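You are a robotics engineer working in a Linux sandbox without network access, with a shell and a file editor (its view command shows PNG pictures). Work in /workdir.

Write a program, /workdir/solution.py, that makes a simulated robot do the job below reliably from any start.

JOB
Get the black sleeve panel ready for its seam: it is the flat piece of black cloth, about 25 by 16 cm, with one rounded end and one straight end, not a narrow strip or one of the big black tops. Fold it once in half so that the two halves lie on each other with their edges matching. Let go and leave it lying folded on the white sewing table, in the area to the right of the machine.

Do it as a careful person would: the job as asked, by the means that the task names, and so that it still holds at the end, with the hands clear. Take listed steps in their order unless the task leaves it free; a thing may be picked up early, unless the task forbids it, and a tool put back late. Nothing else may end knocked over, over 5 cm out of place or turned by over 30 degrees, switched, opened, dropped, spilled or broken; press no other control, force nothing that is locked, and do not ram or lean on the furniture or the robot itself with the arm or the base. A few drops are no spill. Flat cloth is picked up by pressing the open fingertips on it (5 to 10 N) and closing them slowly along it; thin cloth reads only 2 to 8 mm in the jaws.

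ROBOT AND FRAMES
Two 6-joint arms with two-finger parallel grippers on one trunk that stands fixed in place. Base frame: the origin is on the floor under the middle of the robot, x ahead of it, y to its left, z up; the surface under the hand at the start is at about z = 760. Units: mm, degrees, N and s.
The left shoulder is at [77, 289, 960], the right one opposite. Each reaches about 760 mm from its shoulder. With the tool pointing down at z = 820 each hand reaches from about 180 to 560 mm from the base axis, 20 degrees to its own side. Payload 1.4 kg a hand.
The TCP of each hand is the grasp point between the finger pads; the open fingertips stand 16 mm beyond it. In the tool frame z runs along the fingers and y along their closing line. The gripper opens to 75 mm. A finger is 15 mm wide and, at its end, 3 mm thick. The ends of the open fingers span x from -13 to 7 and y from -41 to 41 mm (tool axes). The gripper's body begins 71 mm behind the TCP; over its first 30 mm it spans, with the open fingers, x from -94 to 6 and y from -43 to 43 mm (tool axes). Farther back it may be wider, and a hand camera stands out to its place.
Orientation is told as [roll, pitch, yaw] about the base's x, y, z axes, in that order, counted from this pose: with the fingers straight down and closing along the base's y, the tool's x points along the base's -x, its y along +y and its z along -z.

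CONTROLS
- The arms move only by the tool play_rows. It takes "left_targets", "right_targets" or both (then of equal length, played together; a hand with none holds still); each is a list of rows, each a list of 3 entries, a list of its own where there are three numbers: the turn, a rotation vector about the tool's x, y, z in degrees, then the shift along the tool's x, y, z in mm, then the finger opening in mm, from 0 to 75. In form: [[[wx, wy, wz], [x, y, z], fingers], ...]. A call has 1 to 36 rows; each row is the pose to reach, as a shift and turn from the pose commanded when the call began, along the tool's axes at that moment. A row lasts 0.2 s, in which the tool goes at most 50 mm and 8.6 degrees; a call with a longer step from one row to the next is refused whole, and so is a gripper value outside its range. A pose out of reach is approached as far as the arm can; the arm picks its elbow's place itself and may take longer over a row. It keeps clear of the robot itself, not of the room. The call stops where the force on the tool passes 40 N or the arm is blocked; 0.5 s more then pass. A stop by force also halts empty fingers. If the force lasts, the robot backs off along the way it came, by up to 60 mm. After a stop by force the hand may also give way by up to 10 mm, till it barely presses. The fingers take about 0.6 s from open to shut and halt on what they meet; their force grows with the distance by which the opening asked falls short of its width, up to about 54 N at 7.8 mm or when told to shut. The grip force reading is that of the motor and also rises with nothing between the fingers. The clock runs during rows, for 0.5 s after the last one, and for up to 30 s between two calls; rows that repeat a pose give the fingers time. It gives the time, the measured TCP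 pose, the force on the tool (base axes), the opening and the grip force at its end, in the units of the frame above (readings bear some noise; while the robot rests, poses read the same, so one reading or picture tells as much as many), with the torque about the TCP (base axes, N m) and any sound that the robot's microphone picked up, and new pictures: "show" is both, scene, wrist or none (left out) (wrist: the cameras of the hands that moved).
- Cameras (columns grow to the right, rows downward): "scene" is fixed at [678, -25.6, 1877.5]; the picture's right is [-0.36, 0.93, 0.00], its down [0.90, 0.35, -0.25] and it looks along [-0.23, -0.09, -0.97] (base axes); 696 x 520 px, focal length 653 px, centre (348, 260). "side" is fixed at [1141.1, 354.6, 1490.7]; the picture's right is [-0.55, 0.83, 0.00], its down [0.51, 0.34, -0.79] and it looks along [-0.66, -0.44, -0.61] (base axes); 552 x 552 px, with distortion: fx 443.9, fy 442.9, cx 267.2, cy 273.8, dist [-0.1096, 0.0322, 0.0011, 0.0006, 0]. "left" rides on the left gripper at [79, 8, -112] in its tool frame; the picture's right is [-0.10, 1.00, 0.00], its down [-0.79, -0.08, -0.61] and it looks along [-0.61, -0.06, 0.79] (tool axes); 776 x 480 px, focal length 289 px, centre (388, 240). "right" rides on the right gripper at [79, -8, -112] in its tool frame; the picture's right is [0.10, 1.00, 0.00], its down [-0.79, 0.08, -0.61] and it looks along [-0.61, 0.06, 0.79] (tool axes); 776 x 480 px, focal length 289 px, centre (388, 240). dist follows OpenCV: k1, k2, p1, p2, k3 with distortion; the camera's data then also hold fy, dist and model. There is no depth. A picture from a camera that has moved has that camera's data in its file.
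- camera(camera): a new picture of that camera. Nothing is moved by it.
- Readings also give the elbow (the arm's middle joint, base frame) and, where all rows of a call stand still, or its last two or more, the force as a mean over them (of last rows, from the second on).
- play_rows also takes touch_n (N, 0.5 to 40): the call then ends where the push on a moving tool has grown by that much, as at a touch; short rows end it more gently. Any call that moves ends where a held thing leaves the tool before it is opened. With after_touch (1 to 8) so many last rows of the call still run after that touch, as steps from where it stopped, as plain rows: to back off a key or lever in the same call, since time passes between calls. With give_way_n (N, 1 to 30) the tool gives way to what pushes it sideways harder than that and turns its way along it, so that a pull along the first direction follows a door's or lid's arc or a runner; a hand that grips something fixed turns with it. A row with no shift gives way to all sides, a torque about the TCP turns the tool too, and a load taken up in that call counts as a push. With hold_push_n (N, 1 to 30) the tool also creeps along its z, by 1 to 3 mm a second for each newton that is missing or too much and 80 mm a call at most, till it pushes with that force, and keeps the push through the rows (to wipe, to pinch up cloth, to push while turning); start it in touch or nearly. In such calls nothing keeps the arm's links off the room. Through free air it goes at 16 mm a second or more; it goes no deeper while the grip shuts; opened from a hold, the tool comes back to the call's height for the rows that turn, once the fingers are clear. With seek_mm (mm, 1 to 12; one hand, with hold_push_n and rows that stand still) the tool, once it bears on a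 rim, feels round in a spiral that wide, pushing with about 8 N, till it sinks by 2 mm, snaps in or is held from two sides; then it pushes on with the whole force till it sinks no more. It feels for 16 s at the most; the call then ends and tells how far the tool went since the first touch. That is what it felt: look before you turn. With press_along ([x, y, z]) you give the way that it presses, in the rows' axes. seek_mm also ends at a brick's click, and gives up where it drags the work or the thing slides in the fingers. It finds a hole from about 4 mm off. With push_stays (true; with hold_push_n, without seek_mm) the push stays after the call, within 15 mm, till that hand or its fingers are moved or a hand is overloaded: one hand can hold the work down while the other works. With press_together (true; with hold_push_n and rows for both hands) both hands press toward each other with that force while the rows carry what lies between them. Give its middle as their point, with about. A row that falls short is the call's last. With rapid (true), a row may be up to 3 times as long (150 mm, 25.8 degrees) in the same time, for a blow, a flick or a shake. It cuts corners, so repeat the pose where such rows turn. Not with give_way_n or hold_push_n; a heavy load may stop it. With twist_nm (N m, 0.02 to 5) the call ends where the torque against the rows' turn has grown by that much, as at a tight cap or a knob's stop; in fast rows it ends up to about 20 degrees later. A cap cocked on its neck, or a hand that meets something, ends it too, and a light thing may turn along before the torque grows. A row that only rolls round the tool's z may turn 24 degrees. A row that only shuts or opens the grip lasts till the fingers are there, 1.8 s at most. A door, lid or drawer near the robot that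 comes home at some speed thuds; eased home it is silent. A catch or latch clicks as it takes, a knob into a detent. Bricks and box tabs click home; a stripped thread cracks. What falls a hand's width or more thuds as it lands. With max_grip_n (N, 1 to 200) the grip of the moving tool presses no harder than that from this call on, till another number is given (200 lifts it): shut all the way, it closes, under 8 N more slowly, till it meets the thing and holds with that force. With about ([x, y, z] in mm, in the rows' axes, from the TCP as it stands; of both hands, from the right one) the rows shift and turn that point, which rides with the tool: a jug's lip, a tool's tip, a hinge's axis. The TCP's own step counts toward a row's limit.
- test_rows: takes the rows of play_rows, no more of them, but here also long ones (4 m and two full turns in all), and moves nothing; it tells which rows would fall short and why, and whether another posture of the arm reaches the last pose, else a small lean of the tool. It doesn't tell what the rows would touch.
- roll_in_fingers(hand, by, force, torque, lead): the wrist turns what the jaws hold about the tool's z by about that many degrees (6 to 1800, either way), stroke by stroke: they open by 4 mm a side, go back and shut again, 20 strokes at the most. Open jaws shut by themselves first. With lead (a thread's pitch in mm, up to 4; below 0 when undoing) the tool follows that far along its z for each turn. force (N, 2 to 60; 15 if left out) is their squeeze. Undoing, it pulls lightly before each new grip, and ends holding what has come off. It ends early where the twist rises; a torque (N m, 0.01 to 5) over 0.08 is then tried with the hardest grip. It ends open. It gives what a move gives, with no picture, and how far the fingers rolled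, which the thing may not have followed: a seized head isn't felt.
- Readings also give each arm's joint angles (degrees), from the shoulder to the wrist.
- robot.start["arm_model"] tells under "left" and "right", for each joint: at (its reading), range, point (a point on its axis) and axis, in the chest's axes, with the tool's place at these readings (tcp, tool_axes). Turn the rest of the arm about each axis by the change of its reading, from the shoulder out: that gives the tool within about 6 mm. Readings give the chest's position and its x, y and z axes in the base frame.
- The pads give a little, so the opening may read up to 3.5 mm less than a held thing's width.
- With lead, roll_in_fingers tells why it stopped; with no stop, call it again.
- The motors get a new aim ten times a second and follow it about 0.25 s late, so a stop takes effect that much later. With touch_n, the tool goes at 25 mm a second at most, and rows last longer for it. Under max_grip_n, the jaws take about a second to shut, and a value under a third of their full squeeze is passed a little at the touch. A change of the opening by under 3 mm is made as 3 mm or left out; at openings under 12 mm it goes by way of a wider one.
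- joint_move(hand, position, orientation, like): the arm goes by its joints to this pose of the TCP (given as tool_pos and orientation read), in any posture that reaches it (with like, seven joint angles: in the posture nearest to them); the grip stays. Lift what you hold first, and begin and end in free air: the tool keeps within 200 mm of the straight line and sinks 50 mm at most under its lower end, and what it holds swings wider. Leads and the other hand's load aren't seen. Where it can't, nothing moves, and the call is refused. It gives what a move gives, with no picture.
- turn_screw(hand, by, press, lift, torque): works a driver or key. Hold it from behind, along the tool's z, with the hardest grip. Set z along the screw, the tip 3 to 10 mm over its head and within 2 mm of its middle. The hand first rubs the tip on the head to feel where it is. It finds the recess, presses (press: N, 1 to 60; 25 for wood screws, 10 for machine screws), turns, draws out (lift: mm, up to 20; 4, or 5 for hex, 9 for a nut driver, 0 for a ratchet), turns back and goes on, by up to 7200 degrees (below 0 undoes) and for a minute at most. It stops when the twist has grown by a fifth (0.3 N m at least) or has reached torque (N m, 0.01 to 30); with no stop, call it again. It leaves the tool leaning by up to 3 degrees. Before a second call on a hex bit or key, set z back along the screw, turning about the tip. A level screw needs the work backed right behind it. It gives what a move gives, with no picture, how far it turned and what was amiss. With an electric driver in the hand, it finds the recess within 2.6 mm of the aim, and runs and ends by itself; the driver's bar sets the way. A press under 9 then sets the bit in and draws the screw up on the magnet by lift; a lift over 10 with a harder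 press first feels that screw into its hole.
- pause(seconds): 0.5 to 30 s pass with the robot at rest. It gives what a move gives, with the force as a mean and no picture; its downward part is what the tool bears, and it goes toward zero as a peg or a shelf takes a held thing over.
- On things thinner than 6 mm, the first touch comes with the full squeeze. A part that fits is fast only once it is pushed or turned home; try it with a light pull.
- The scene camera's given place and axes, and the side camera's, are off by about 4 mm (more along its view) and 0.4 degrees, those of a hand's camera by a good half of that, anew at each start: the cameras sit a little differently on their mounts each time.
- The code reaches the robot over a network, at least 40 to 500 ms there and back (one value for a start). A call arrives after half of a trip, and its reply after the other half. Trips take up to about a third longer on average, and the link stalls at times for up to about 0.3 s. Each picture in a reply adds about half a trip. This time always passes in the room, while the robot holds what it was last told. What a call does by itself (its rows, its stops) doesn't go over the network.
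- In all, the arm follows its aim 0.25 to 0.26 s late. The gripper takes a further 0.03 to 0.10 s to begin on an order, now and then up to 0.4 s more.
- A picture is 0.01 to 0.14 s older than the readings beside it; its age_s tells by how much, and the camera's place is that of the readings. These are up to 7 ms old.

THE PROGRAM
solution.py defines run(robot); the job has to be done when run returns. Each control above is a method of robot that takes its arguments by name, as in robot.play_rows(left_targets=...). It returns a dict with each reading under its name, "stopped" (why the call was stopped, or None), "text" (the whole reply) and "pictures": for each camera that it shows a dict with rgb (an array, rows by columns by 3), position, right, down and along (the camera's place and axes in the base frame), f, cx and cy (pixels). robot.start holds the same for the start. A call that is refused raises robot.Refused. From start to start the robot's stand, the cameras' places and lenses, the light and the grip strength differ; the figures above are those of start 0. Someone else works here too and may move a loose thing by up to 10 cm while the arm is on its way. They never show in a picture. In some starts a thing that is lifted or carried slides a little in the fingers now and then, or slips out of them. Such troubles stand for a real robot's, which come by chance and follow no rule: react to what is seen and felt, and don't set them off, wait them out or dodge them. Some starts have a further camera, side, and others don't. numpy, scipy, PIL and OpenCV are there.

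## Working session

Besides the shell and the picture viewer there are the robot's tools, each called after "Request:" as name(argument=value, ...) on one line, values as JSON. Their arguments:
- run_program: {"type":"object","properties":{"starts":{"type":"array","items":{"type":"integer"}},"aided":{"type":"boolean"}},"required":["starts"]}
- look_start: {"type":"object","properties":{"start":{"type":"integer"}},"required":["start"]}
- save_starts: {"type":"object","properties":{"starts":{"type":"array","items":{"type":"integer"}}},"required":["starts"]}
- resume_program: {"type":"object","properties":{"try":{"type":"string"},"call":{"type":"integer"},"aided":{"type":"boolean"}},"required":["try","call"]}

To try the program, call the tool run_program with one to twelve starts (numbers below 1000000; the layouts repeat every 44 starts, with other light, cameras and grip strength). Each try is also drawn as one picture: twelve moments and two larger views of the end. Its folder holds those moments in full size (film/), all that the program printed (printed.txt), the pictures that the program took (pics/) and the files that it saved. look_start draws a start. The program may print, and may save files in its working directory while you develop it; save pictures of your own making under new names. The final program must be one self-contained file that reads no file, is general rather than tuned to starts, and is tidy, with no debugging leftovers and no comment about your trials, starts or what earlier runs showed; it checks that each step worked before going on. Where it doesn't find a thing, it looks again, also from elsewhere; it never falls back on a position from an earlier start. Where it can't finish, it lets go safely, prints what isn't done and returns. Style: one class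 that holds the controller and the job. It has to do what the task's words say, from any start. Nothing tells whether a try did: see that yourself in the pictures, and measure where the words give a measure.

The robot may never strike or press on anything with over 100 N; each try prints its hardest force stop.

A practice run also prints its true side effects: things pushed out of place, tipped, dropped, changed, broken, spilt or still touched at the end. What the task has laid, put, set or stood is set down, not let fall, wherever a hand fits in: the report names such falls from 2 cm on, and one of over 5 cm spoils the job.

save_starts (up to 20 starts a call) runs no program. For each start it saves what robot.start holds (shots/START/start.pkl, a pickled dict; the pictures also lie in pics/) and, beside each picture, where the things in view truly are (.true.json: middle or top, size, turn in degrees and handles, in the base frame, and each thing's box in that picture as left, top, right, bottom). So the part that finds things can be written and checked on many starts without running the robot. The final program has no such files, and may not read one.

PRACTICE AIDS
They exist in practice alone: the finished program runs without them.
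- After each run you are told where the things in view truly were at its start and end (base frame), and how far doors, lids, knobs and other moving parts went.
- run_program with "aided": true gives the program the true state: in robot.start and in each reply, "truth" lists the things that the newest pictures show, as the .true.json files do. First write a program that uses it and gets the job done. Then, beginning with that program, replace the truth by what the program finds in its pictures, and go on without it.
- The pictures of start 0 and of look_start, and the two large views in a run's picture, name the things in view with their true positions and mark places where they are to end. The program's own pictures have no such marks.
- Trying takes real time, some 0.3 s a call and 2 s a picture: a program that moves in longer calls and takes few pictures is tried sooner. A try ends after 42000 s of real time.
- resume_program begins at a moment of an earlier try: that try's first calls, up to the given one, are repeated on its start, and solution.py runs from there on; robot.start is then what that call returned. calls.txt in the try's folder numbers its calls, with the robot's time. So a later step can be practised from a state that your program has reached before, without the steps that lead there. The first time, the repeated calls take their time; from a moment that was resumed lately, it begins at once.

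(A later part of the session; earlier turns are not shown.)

Request:
run_program(starts=[101,102,103,104,105,106])

```text
start 101: the program ran to its end; ended at 91 s after 61 calls; force stops 0; side effects: none; picture: runs/020_start101/film.png
truly, at the start (base frame, mm): cut sleeve panel middle [480.0, -20.0, 761.0], its own corners [[414.0, -132.0, 761.0], [545.0, -131.0, 761.0], [559.0, 43.0, 761.0], [406.0, 51.0, 761.0]], 100% lying open; sewing table wing top [620.0, -20.0, 760.0], turned -90.0 degrees; feather trim middle [488.0, 280.0, 761.0], its own corners [[470.0, 409.0, 761.0], [470.0, 151.0, 761.0], [500.0, 149.0, 761.0], [500.0, 411.0, 761.0]], 100% lying open; feather trim middle [558.0, 275.0, 761.0], its own corners [[545.0, 401.0, 761.0], [550.0, 148.0, 761.0], [580.0, 152.0, 761.0], [575.0, 399.0, 761.0]], 100% lying open; table drawer middle [342.0, -50.0, 636.0], slid to 0.0 (shut 0.0, open 280.0); handwheel middle [565.0, 458.0, 910.0], turned to 0.0 degrees (shut 0.0, open 360.0); lint brush middle [680.0, 207.0, 765.0], turned -82.0 degrees
truly, at the end (base frame, mm): cut sleeve panel middle [510.0, -22.0, 763.0], its own corners [[480.0, -132.0, 761.0], [484.0, -129.0, 769.0], [478.0, 41.0, 769.0], [480.0, 50.0, 761.0]], 55% lying open; sewing table wing top [620.0, -20.0, 760.0], turned -90.0 degrees; handwheel middle [565.0, 458.0, 910.0], turned to 0.0 degrees (shut 0.0, open 360.0); feather trim middle [488.0, 280.0, 761.0], its own corners [[470.0, 409.0, 761.0], [470.0, 151.0, 761.0], [500.0, 149.0, 761.0], [500.0, 411.0, 761.0]], 100% lying open; feather trim middle [558.0, 275.0, 761.0], its own corners [[545.0, 401.0, 761.0], [550.0, 148.0, 761.0], [580.0, 152.0, 761.0], [575.0, 399.0, 761.0]], 100%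 lying open; iron heat dial middle [625.0, -420.0, 848.0], turned to 0.0 degrees (shut 0.0, open 270.0); iron middle [610.0, -420.0, 845.0], turned 0.0 degrees; silicone iron rest middle [610.0, -420.0, 764.0], turned -90.0 degrees
truly, parts that move: table drawer slides from 0 (shut) to 280 (open) mm: 0 at the start, 0 to 0 on the way, 0 at the end; handwheel turns from 0 (shut) to 360 (open) degrees: 0 at the start, 0 to 0 on the way, 0 at the end; reverse lever turns from 0 (shut) to 24 (open) degrees: -0 at the start, -0 to -0 on the way, -0 at the end; stitch length dial turns from -90 (shut) to 90 (open) degrees: 0 at the start, 0 to 0 on the way, 0 at the end; iron heat dial turns from 0 (shut) to 270 (open) degrees: 0 at the start, 0 to 0 on the way, 0 at the end; side table isolator turns from 0 (shut) to 90 (open) degrees: 90 at the start, 90 to 90 on the way, 90 at the end
The sleeve panel lies folded in half on the table.

start 102: the program ran to its end; ended at 67 s after 35 calls; force stops 0; side effects: none; picture: runs/020_start102/film.png
truly, at the start (base frame, mm): cut sleeve panel middle [430.0, -20.0, 761.0], its own corners [[364.0, -132.0, 761.0], [495.0, -131.0, 761.0], [509.0, 43.0, 761.0], [356.0, 51.0, 761.0]], 100% lying open; sewing table wing top [570.0, -20.0, 760.0], turned -90.0 degrees; feather trim middle [438.0, 280.0, 761.0], its own corners [[420.0, 409.0, 761.0], [420.0, 151.0, 761.0], [450.0, 149.0, 761.0], [450.0, 411.0, 761.0]], 100% lying open; feather trim middle [508.0, 275.0, 761.0], its own corners [[495.0, 401.0, 761.0], [500.0, 148.0, 761.0], [530.0, 152.0, 761.0], [525.0, 399.0, 761.0]], 100% lying open; handwheel middle [515.0, 458.0, 910.0], turned to 0.0 degrees (shut 0.0, open 360.0); iron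 cord middle [621.0, -326.0, 769.0]; lint brush middle [630.0, 207.0, 765.0], turned -82.0 degrees; iron heat dial middle [575.0, -420.0, 848.0], turned to 0.0 degrees (shut 0.0, open 270.0); iron middle [560.0, -420.0, 845.0], turned 0.0 degrees; empty bobbin middle [594.0, 380.0, 768.0], turned -90.0 degrees; silicone iron rest middle [560.0, -420.0, 764.0], turned -90.0 degrees; bobbin middle [624.0, 346.0, 768.0], turned -90.0 degrees; reverse lever middle [431.0, 550.0, 816.0], turned to -0.0 degrees (shut 0.0, open 24.0); bobbin tray middle [610.0, 380.0, 767.0], turned -90.0 degrees; empty bobbin middle [594.0, 414.0, 768.0], turned -90.0 degrees
truly, at the end (base frame, mm): cut sleeve panel middle [458.0, -25.0, 763.0], its own corners [[435.0, -137.0, 761.0], [435.0, -132.0, 770.0], [423.0, 33.0, 771.0], [425.0, 44.0, 761.0]], 54% lying open; sewing table wing top [570.0, -20.0, 760.0], turned -90.0 degrees; handwheel middle [515.0, 458.0, 910.0], turned to 0.0 degrees (shut 0.0, open 360.0); feather trim middle [438.0, 280.0, 761.0], its own corners [[420.0, 409.0, 761.0], [420.0, 151.0, 761.0], [450.0, 149.0, 761.0], [450.0, 411.0, 761.0]], 100% lying open; iron heat dial middle [575.0, -420.0, 848.0], turned to 0.0 degrees (shut 0.0, open 270.0); feather trim middle [508.0, 275.0, 761.0], its own corners [[495.0, 401.0, 761.0], [500.0, 148.0, 761.0], [530.0, 152.0, 761.0], [525.0, 399.0, 761.0]], 100% lying open; iron middle [560.0, -420.0, 845.0], turned 0.0 degrees; silicone iron rest middle [560.0, -420.0, 764.0], turned -90.0 degrees; empty bobbin middle [594.0, 414.0, 768.0], turned -90.0 degrees; empty bobbin middle [594.0, 380.0, 768.0], turned -90.0 degrees; bobbin tray middle [610.0, 380.0, 767.0], turned -90.0 degrees
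truly, parts that move: handwheel turns from 0 (shut) to 360 (open) degrees: 0 at the start, 0 to 0 on the way, 0 at the end; iron heat dial turns from 0 (shut) to 270 (open) degrees: 0 at the start, 0 to 0 on the way, 0 at the end; reverse lever turns from 0 (shut) to 24 (open) degrees: -0 at the start, -0 to -0 on the way, -0 at the end; stitch length dial turns from -90 (shut) to 90 (open) degrees: 0 at the start, 0 to 0 on the way, 0 at the end; side table isolator turns from 0 (shut) to 90 (open) degrees: 90 at the start, 90 to 90 on the way, 90 at the end
The sleeve panel lies folded in half on the table.

start 103: the program ran to its end; ended at 51 s after 33 calls; force stops 0; side effects: none; picture: runs/020_start103/film.png
truly, at the start (base frame, mm): cut sleeve panel middle [430.0, -70.0, 761.0], its own corners [[364.0, -182.0, 761.0], [495.0, -181.0, 761.0], [509.0, -7.0, 761.0], [356.0, 0.0, 761.0]], 100% lying open; sewing table wing top [570.0, -70.0, 760.0], turned -90.0 degrees; iron cord middle [621.0, -376.0, 769.0]; iron heat dial middle [575.0, -470.0, 848.0], turned to 0.0 degrees (shut 0.0, open 270.0); feather trim middle [438.0, 230.0, 761.0], its own corners [[420.0, 359.0, 761.0], [420.0, 101.0, 761.0], [450.0, 99.0, 761.0], [450.0, 361.0, 761.0]], 100% lying open; iron middle [560.0, -470.0, 845.0], turned 0.0 degrees; silicone iron rest middle [560.0, -470.0, 764.0], turned -90.0 degrees; feather trim middle [508.0, 225.0, 761.0], its own corners [[495.0, 351.0, 761.0], [500.0, 98.0, 761.0], [530.0, 102.0, 761.0], [525.0, 349.0, 761.0]], 100% lying open; handwheel middle [515.0, 408.0, 910.0], turned to 0.0 degrees (shut 0.0, open 360.0); thread cone middle [790.0, -125.0, 817.0], turned -90.0 degrees; mug middle [795.0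, -230.0, 807.0], turned 110.0 degrees; thread cone middle [785.0, -35.0, 817.0], turned -90.0 degrees; power switch middle [451.0, 492.0, 936.0], turned to 14.0 degrees (shut -14.0, open 14.0); lint brush middle [630.0, 157.0, 765.0], turned -82.0 degrees
truly, at the end (base frame, mm): cut sleeve panel middle [453.0, -80.0, 763.0], its own corners [[424.0, -191.0, 761.0], [426.0, -185.0, 771.0], [424.0, -17.0, 770.0], [422.0, -9.0, 761.0]], 52% lying open; sewing table wing top [570.0, -70.0, 760.0], turned -90.0 degrees; handwheel middle [515.0, 408.0, 910.0], turned to 0.0 degrees (shut 0.0, open 360.0); bobbin winder latch middle [520.0, 520.0, 993.0], turned to 0.0 degrees (shut 0.0, open 26.0); winder spindle middle [515.0, 550.0, 985.0], turned to 0.0 degrees (shut 0.0, open 360.0); feather trim middle [438.0, 230.0, 761.0], its own corners [[420.0, 359.0, 761.0], [420.0, 101.0, 761.0], [450.0, 99.0, 761.0], [450.0, 361.0, 761.0]], 100% lying open; iron heat dial middle [575.0, -470.0, 848.0], turned to 0.0 degrees (shut 0.0, open 270.0); iron middle [560.0, -470.0, 845.0], turned 0.0 degrees; feather trim middle [508.0, 225.0, 761.0], its own corners [[495.0, 351.0, 761.0], [500.0, 98.0, 761.0], [530.0, 102.0, 761.0], [525.0, 349.0, 761.0]], 100% lying open; silicone iron rest middle [560.0, -470.0, 764.0], turned -90.0 degrees; empty bobbin middle [594.0, 364.0, 768.0], turned -90.0 degrees; empty bobbin middle [594.0, 330.0, 768.0], turned -90.0 degrees; bobbin tray middle [610.0, 330.0, 767.0], turned -90.0 degrees
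truly, parts that move: iron heat dial turns from 0 (shut) to 270 (open) degrees: 0 at the start, 0 to 0 on the way, 0 at the end; handwheel turns from 0 (shut) to 360 (open) degrees: 0 at the start, 0 to 0 on the way, 0 at the end; power switch turns from -14 (shut) to 14 (open) degrees: 14 at the start, 14 to 14 on the way, 14 at the end; reverse lever turns from 0 (shut) to 24 (open) degrees: -0 at the start, -0 to -0 on the way, -0 at the end; stitch length dial turns from -90 (shut) to 90 (open) degrees: 0 at the start, 0 to 0 on the way, 0 at the end; bobbin winder latch turns from 0 (shut) to 26 (open) degrees: 0 at the start, 0 to 0 on the way, 0 at the end; winder spindle turns from 0 (shut) to 360 (open) degrees: 0 at the start, 0 to 0 on the way, 0 at the end; side table isolator turns from 0 (shut) to 90 (open) degrees: 90 at the start, 90 to 90 on the way, 90 at the end
The sleeve panel lies folded in half on the table.

start 104: the program ran to its end; ended at 96 s after 50 calls; force stops 0; side effects: none; picture: runs/020_start104/film.png
truly, at the start (base frame, mm): cut sleeve panel middle [480.0, -20.0, 761.0], its own corners [[414.0, -132.0, 761.0], [545.0, -131.0, 761.0], [559.0, 43.0, 761.0], [406.0, 50.0, 761.0]], 100% lying open; sewing table wing top [620.0, -20.0, 760.0], turned -90.0 degrees; feather trim middle [488.0, 280.0, 761.0], its own corners [[470.0, 409.0, 761.0], [470.0, 151.0, 761.0], [500.0, 149.0, 761.0], [500.0, 411.0, 761.0]], 100% lying open; feather trim middle [558.0, 275.0, 761.0], its own corners [[545.0, 401.0, 761.0], [550.0, 148.0, 761.0], [580.0, 152.0, 761.0], [575.0, 399.0, 761.0]], 100% lying open; table drawer middle [342.0, -50.0, 636.0], slid to 0.0 (shut 0.0, open 280.0); iron heat dial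 middle [625.0, -420.0, 848.0], turned to 0.0 degrees (shut 0.0, open 270.0); handwheel middle [565.0, 458.0, 910.0], turned to 0.0 degrees (shut 0.0, open 360.0); iron cord middle [671.0, -326.0, 769.0]; iron middle [610.0, -420.0, 845.0], turned 0.0 degrees; silicone iron rest middle [610.0, -420.0, 764.0], turned -90.0 degrees; lint brush middle [680.0, 207.0, 765.0], turned -82.0 degrees; empty bobbin middle [644.0, 380.0, 768.0], turned -90.0 degrees; power switch middle [501.0, 542.0, 936.0], turned to 14.0 degrees (shut -14.0, open 14.0); bobbin middle [674.0, 346.0, 768.0], turned -90.0 degrees; bobbin tray middle [660.0, 380.0, 767.0], turned -90.0 degrees; reverse lever middle [481.0, 550.0, 816.0], turned to -0.0 degrees (shut 0.0, open 24.0)
truly, at the end (base frame, mm): cut sleeve panel middle [503.0, -24.0, 763.0], its own corners [[474.0, -134.0, 761.0], [483.0, -132.0, 769.0], [471.0, 38.0, 769.0], [472.0, 48.0, 761.0]], 54% lying open; sewing table wing top [620.0, -20.0, 760.0], turned -90.0 degrees; power switch middle [501.0, 542.0, 936.0], turned to 14.0 degrees (shut -14.0, open 14.0); reverse lever middle [481.0, 550.0, 816.0], turned to -0.0 degrees (shut 0.0, open 24.0); needle lamp button middle [502.0, 576.0, 936.0], slid to -0.0 (shut 0.0, open 3.0); stitch length dial middle [503.0, 570.0, 858.0], turned to 0.0 degrees (shut -90.0, open 90.0); sew button middle [502.0, 605.0, 936.0], slid to -0.0 (shut 0.0, open 3.0); handwheel middle [565.0, 458.0, 910.0], turned to 0.0 degrees (shut 0.0, open 360.0); feather trim middle [488.0, 280.0, 761.0], its own corners [[470.0, 409.0, 761.0], [470.0, 151.0, 761.0], [500.0, 149.0, 761.0], [500.0, 411.0, 761.0]], 100% lying open; bobbin winder latch middle [570.0, 570.0, 993.0], turned to 0.0 degrees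 (shut 0.0, open 26.0); winder spindle middle [565.0, 600.0, 985.0], turned to 0.0 degrees (shut 0.0, open 360.0); feather trim middle [558.0, 275.0, 761.0], its own corners [[545.0, 401.0, 761.0], [550.0, 148.0, 761.0], [580.0, 152.0, 761.0], [575.0, 399.0, 761.0]], 100% lying open; iron heat dial middle [625.0, -420.0, 848.0], turned to 0.0 degrees (shut 0.0, open 270.0)
truly, parts that move: table drawer slides from 0 (shut) to 280 (open) mm: 0 at the start, 0 to 0 on the way, 0 at the end; iron heat dial turns from 0 (shut) to 270 (open) degrees: 0 at the start, 0 to 0 on the way, 0 at the end; handwheel turns from 0 (shut) to 360 (open) degrees: 0 at the start, 0 to 0 on the way, 0 at the end; power switch turns from -14 (shut) to 14 (open) degrees: 14 at the start, 14 to 14 on the way, 14 at the end; reverse lever turns from 0 (shut) to 24 (open) degrees: -0 at the start, -0 to -0 on the way, -0 at the end; needle lamp button slides from 0 (shut) to 3 (open) mm: -0 at the start, -0 to -0 on the way, -0 at the end; stitch length dial turns from -90 (shut) to 90 (open) degrees: 0 at the start, 0 to 0 on the way, 0 at the end; sew button slides from 0 (shut) to 3 (open) mm: -0 at the start, -0 to -0 on the way, -0 at the end
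The sleeve panel lies folded in half on the table.

start 105: the program ran to its end; ended at 56 s after 33 calls; force stops 0; side effects: none; picture: runs/020_start105/film.png
truly, at the start (base frame, mm): cut sleeve panel middle [430.0, -20.0, 761.0], its own corners [[364.0, -132.0, 761.0], [495.0, -131.0, 761.0], [509.0, 43.0, 761.0], [356.0, 50.0, 761.0]], 100% lying open; sewing table wing top [570.0, -20.0, 760.0], turned -90.0 degrees; feather trim middle [438.0, 280.0, 761.0], its own corners [[420.0, 409.0, 761.0], [420.0, 151.0, 761.0], [450.0, 149.0, 761.0], [450.0, 411.0, 761.0]], 100% lying open; feather trim middle [508.0, 275.0, 761.0], its own corners [[495.0, 401.0, 761.0], [500.0, 148.0, 761.0], [530.0, 152.0, 761.0], [525.0, 399.0, 761.0]], 100% lying open; handwheel middle [515.0, 458.0, 910.0], turned to 0.0 degrees (shut 0.0, open 360.0); lint brush middle [630.0, 207.0, 765.0], turned -82.0 degrees; empty bobbin middle [594.0, 380.0, 768.0], turned -90.0 degrees; bobbin middle [624.0, 346.0, 768.0], turned -90.0 degrees; power switch middle [451.0, 542.0, 936.0], turned to 14.0 degrees (shut -14.0, open 14.0); bobbin tray middle [610.0, 380.0, 767.0], turned -90.0 degrees; empty bobbin middle [594.0, 414.0, 768.0], turned -90.0 degrees; reverse lever middle [431.0, 550.0, 816.0], turned to -0.0 degrees (shut 0.0, open 24.0); bobbin middle [627.0, 410.0, 768.0], turned -90.0 degrees; needle lamp button middle [452.0, 576.0, 936.0], slid to -0.0 (shut 0.0, open 3.0); stitch length dial middle [453.0, 570.0, 858.0], turned to 0.0 degrees (shut -90.0, open 90.0); bobbin winder latch middle [520.0, 570.0, 993.0], turned to 0.0 degrees (shut 0.0, open 26.0)
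truly, at the end (base frame, mm): cut sleeve panel middle [455.0, -25.0, 763.0], its own corners [[428.0, -136.0, 761.0], [433.0, -132.0, 770.0], [422.0, 36.0, 769.0], [422.0, 46.0, 761.0]], 52% lying open; sewing table wing top [570.0, -20.0, 760.0], turned -90.0 degrees; power switch middle [451.0, 542.0, 936.0], turned to 14.0 degrees (shut -14.0, open 14.0); reverse lever middle [431.0, 550.0, 816.0], turned to -0.0 degrees (shut 0.0, open 24.0); needle lamp button middle [452.0, 576.0, 936.0], slid to -0.0 (shut 0.0, open 3.0); stitch length dial middle [453.0, 570.0, 858.0], turned to 0.0 degrees (shut -90.0, open 90.0); handwheel middle [515.0, 458.0, 910.0], turned to 0.0 degrees (shut 0.0, open 360.0); feather trim middle [438.0, 280.0, 761.0], its own corners [[420.0, 409.0, 761.0], [420.0, 151.0, 761.0], [450.0, 149.0, 761.0], [450.0, 411.0, 761.0]], 100% lying open; bobbin winder latch middle [520.0, 570.0, 993.0], turned to 0.0 degrees (shut 0.0, open 26.0); winder spindle middle [515.0, 600.0, 985.0], turned to 0.0 degrees (shut 0.0, open 360.0); iron heat dial middle [575.0, -420.0, 848.0], turned to 0.0 degrees (shut 0.0, open 270.0); feather trim middle [508.0, 275.0, 761.0], its own corners [[495.0, 401.0, 761.0], [500.0, 148.0, 761.0], [530.0, 152.0, 761.0], [525.0, 399.0, 761.0]], 100% lying open; iron middle [560.0, -420.0, 845.0], turned 0.0 degrees; silicone iron rest middle [560.0, -420.0, 764.0], turned -90.0 degrees; feather trim middle [451.0, 732.0, 762.0], its own corners [[415.0, 772.0, 763.0], [408.0, 635.0, 761.0], [546.0, 745.0, 763.0], [538.0, 754.0, 763.0]], 100% lying open; empty bobbin middle [594.0, 414.0, 768.0], turned -90.0 degrees
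truly, parts that move: handwheel turns from 0 (shut) to 360 (open) degrees: 0 at the start, 0 to 0 on the way, 0 at the end; power switch turns from -14 (shut) to 14 (open) degrees: 14 at the start, 14 to 14 on the way, 14 at the end; reverse lever turns from 0 (shut) to 24 (open) degrees: -0 at the start, -0 to -0 on the way, -0 at the end; needle lamp button slides from 0 (shut) to 3 (open) mm: -0 at the start, -0 to -0 on the way, -0 at the end; stitch length dial turns from -90 (shut) to 90 (open) degrees: 0 at the start, 0 to 0 on the way, 0 at the end; bobbin winder latch turns from 0 (shut) to 26 (open) degrees: 0 at the start, 0 to 0 on the way, 0 at the end; winder spindle turns from 0 (shut) to 360 (open) degrees: 0 at the start, 0 to 0 on the way, 0 at the end; iron heat dial turns from 0 (shut) to 270 (open) degrees: 0 at the start, 0 to 0 on the way, 0 at the end
The sleeve panel lies folded in half on the table.

start 106: the program ran to its end; ended at 54 s after 33 calls; force stops 0; side effects: none; picture: runs/020_start106/film.png
truly, at the start (base frame, mm): cut sleeve panel middle [430.0, -70.0, 761.0], its own corners [[364.0, -182.0, 761.0], [495.0, -181.0, 761.0], [509.0, -7.0, 761.0], [356.0, 0.0, 761.0]], 100% lying open; sewing table wing top [570.0, -70.0, 760.0], turned -90.0 degrees; feather trim middle [438.0, 230.0, 761.0], its own corners [[420.0, 359.0, 761.0], [420.0, 101.0, 761.0], [450.0, 99.0, 761.0], [450.0, 361.0, 761.0]], 100% lying open; feather trim middle [508.0, 225.0, 761.0], its own corners [[495.0, 351.0, 761.0], [500.0, 98.0, 761.0], [530.0, 102.0, 761.0], [525.0, 349.0, 761.0]], 100% lying open; handwheel middle [515.0, 408.0, 910.0], turned to 0.0 degrees (shut 0.0, open 360.0); lint brush middle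 [630.0, 157.0, 765.0], turned -82.0 degrees; empty bobbin middle [594.0, 330.0, 768.0], turned -90.0 degrees; bobbin middle [624.0, 296.0, 768.0], turned -90.0 degrees; bobbin tray middle [610.0, 330.0, 767.0], turned -90.0 degrees; empty bobbin middle [594.0, 364.0, 768.0], turned -90.0 degrees; reverse lever middle [431.0, 500.0, 816.0], turned to -0.0 degrees (shut 0.0, open 24.0); iron cord middle [621.0, -376.0, 769.0]; bobbin middle [627.0, 360.0, 768.0], turned -90.0 degrees; iron heat dial middle [575.0, -470.0, 848.0], turned to 0.0 degrees (shut 0.0, open 270.0); iron middle [560.0, -470.0, 845.0], turned 0.0 degrees; silicone iron rest middle [560.0, -470.0, 764.0], turned -90.0 degrees
truly, at the end (base frame, mm): cut sleeve panel middle [457.0, -77.0, 763.0], its own corners [[429.0, -188.0, 761.0], [435.0, -182.0, 769.0], [428.0, -15.0, 768.0], [426.0, -6.0, 761.0]], 54% lying open; sewing table wing top [570.0, -70.0, 760.0], turned -90.0 degrees; handwheel middle [515.0, 408.0, 910.0], turned to 0.0 degrees (shut 0.0, open 360.0); feather trim middle [438.0, 230.0, 761.0], its own corners [[420.0, 359.0, 761.0], [420.0, 101.0, 761.0], [450.0, 99.0, 761.0], [450.0, 361.0, 761.0]], 100% lying open; iron heat dial middle [575.0, -470.0, 848.0], turned to 0.0 degrees (shut 0.0, open 270.0); iron middle [560.0, -470.0, 845.0], turned 0.0 degrees; silicone iron rest middle [560.0, -470.0, 764.0], turned -90.0 degrees; feather trim middle [508.0, 225.0, 761.0], its own corners [[495.0, 351.0, 761.0], [500.0, 98.0, 761.0], [530.0, 102.0, 761.0], [525.0, 349.0, 761.0]], 100% lying open; empty bobbin middle [594.0, 364.0, 768.0], turned -90.0 degrees; empty bobbin middle [594.0, 330.0, 768.0], turned -90.0 degrees
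truly, parts that move: handwheel turns from 0 (shut) to 360 (open) degrees: 0 at the start, 0 to 0 on the way, 0 at the end; reverse lever turns from 0 (shut) to 24 (open) degrees: -0 at the start, -0 to -0 on the way, -0 at the end; iron heat dial turns from 0 (shut) to 270 (open) degrees: 0 at the start, 0 to 0 on the way, 0 at the end; side table isolator turns from 0 (shut) to 90 (open) degrees: 90 at the start, 90 to 90 on the way, 90 at the end
The sleeve panel lies folded in half on the table.
```

View /workdir/runs/020_start104/film.png

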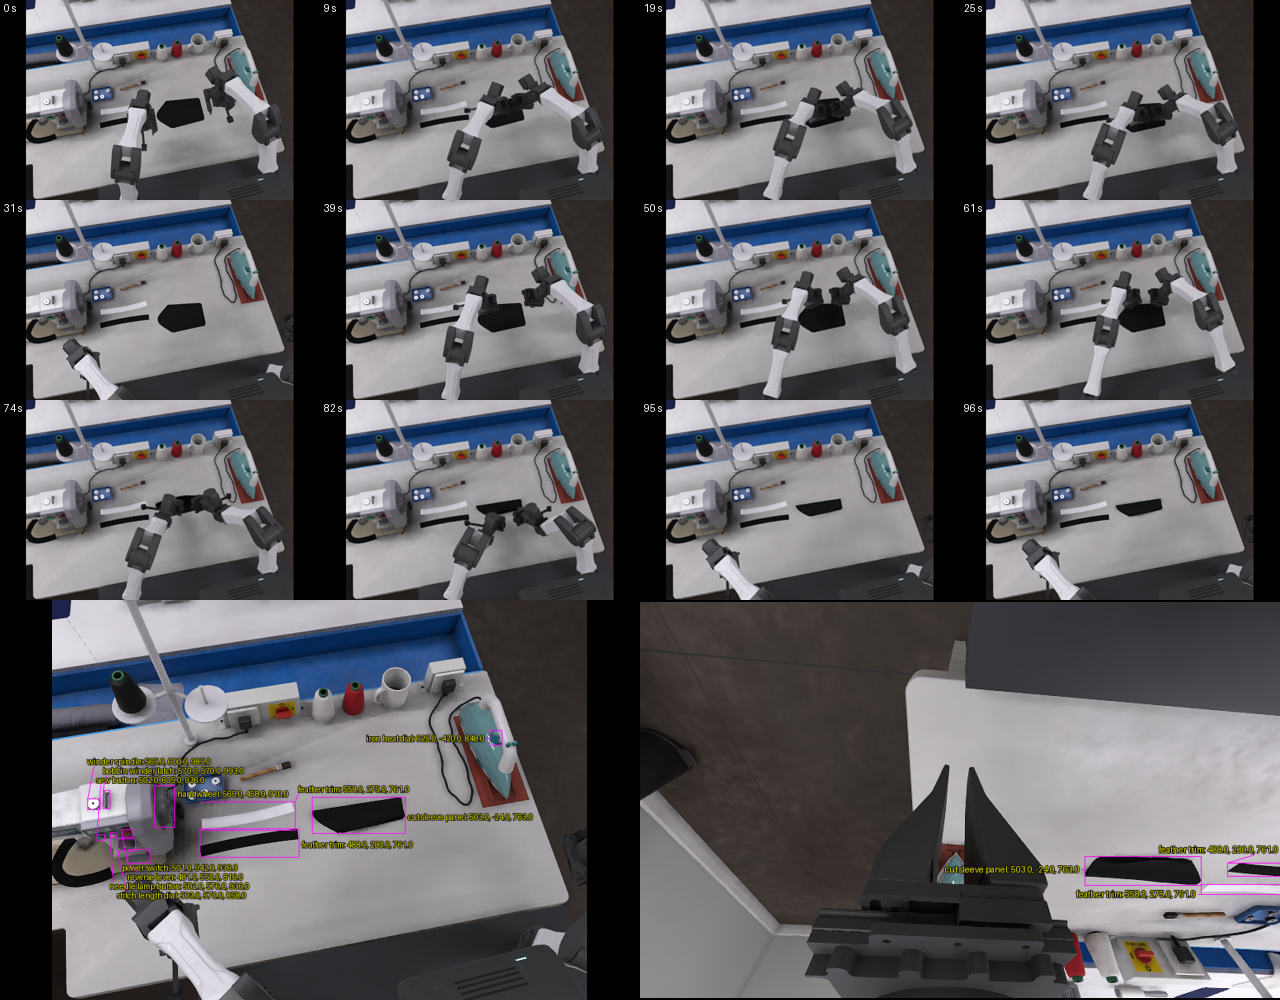

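```bash
cd /workdir/runs/020_start104 && cat calls.txt | tr '\n' ';'; ls pics | tr '\n' ' '; ls film; cat printed.txt
```

```text
1 3.0 s play_rows;2 3.5 s camera;3 9.3 s play_rows;4 10.7 s pause;5 11.1 s camera;6 11.8 s camera;7 12.5 s camera;8 14.5 s play_rows;9 15.9 s pause;10 16.3 s camera;11 17.0 s camera;12 19.1 s play_rows;13 22.8 s play_rows;14 24.8 s play_rows;15 26.5 s play_rows;16 30.5 s play_rows;17 30.9 s camera;18 35.9 s play_rows;19 37.3 s pause;20 37.7 s camera;21 38.4 s camera;22 39.0 s camera;23 41.8 s play_rows;24 43.2 s pause;25 43.7 s camera;26 44.3 s camera;27 47.8 s play_rows;28 49.2 s pause;29 49.6 s camera;30 50.3 s camera;31 52.3 s play_rows;32 53.7 s pause;33 54.1 s camera;34 54.8 s camera;35 56.3 s play_rows;36 57.5 s play_rows;37 61.1 s play_rows;38 63.6 s play_rows;39 67.8 s play_rows;40 71.5 s play_rows;41 74.5 s play_rows;42 78.5 s play_rows;43 81.8 s play_rows;44 82.9 s play_rows;45 84.1 s play_rows;46 85.6 s play_rows;47 88.2 s play_rows;48 90.2 s play_rows;49 94.8 s play_rows;50 95.2 s camera;000_left.json 000_left.png 000_right.json 000_right.png 000_scene.json 000_scene.png 000_side.json 000_side.png 002_scene.json 002_scene.png 006_left.json 006_left.png 007_right.json 007_right.png 008_scene.json 008_scene.png 011_left.json 011_left.png 012_right.json 012_right.png 021_scene.json 021_scene.png 025_left.json 025_left.png 026_right.json 026_right.png 027_scene.json 027_scene.png 030_left.json 030_left.png 031_right.json 031_right.png 035_left.json 035_left.png 037_right.json 037_right.png 040_left.json 040_left.png 041_right.json 041_right.png 051_left.json 051_left.png 051_right.json 051_right.png 053_left.json 053_left.png 053_right.json 053_right.png 064_scene.json 064_scene.png 00_0s.png
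01_9s.png
02_19s.png
03_25s.png
04_31s.png
05_39s.png
06_50s.png
07_61s.png
08_74s.png
09_82s.png
10_95s.png
11_96s.png
The sleeve panel lies folded in half on the table.
```

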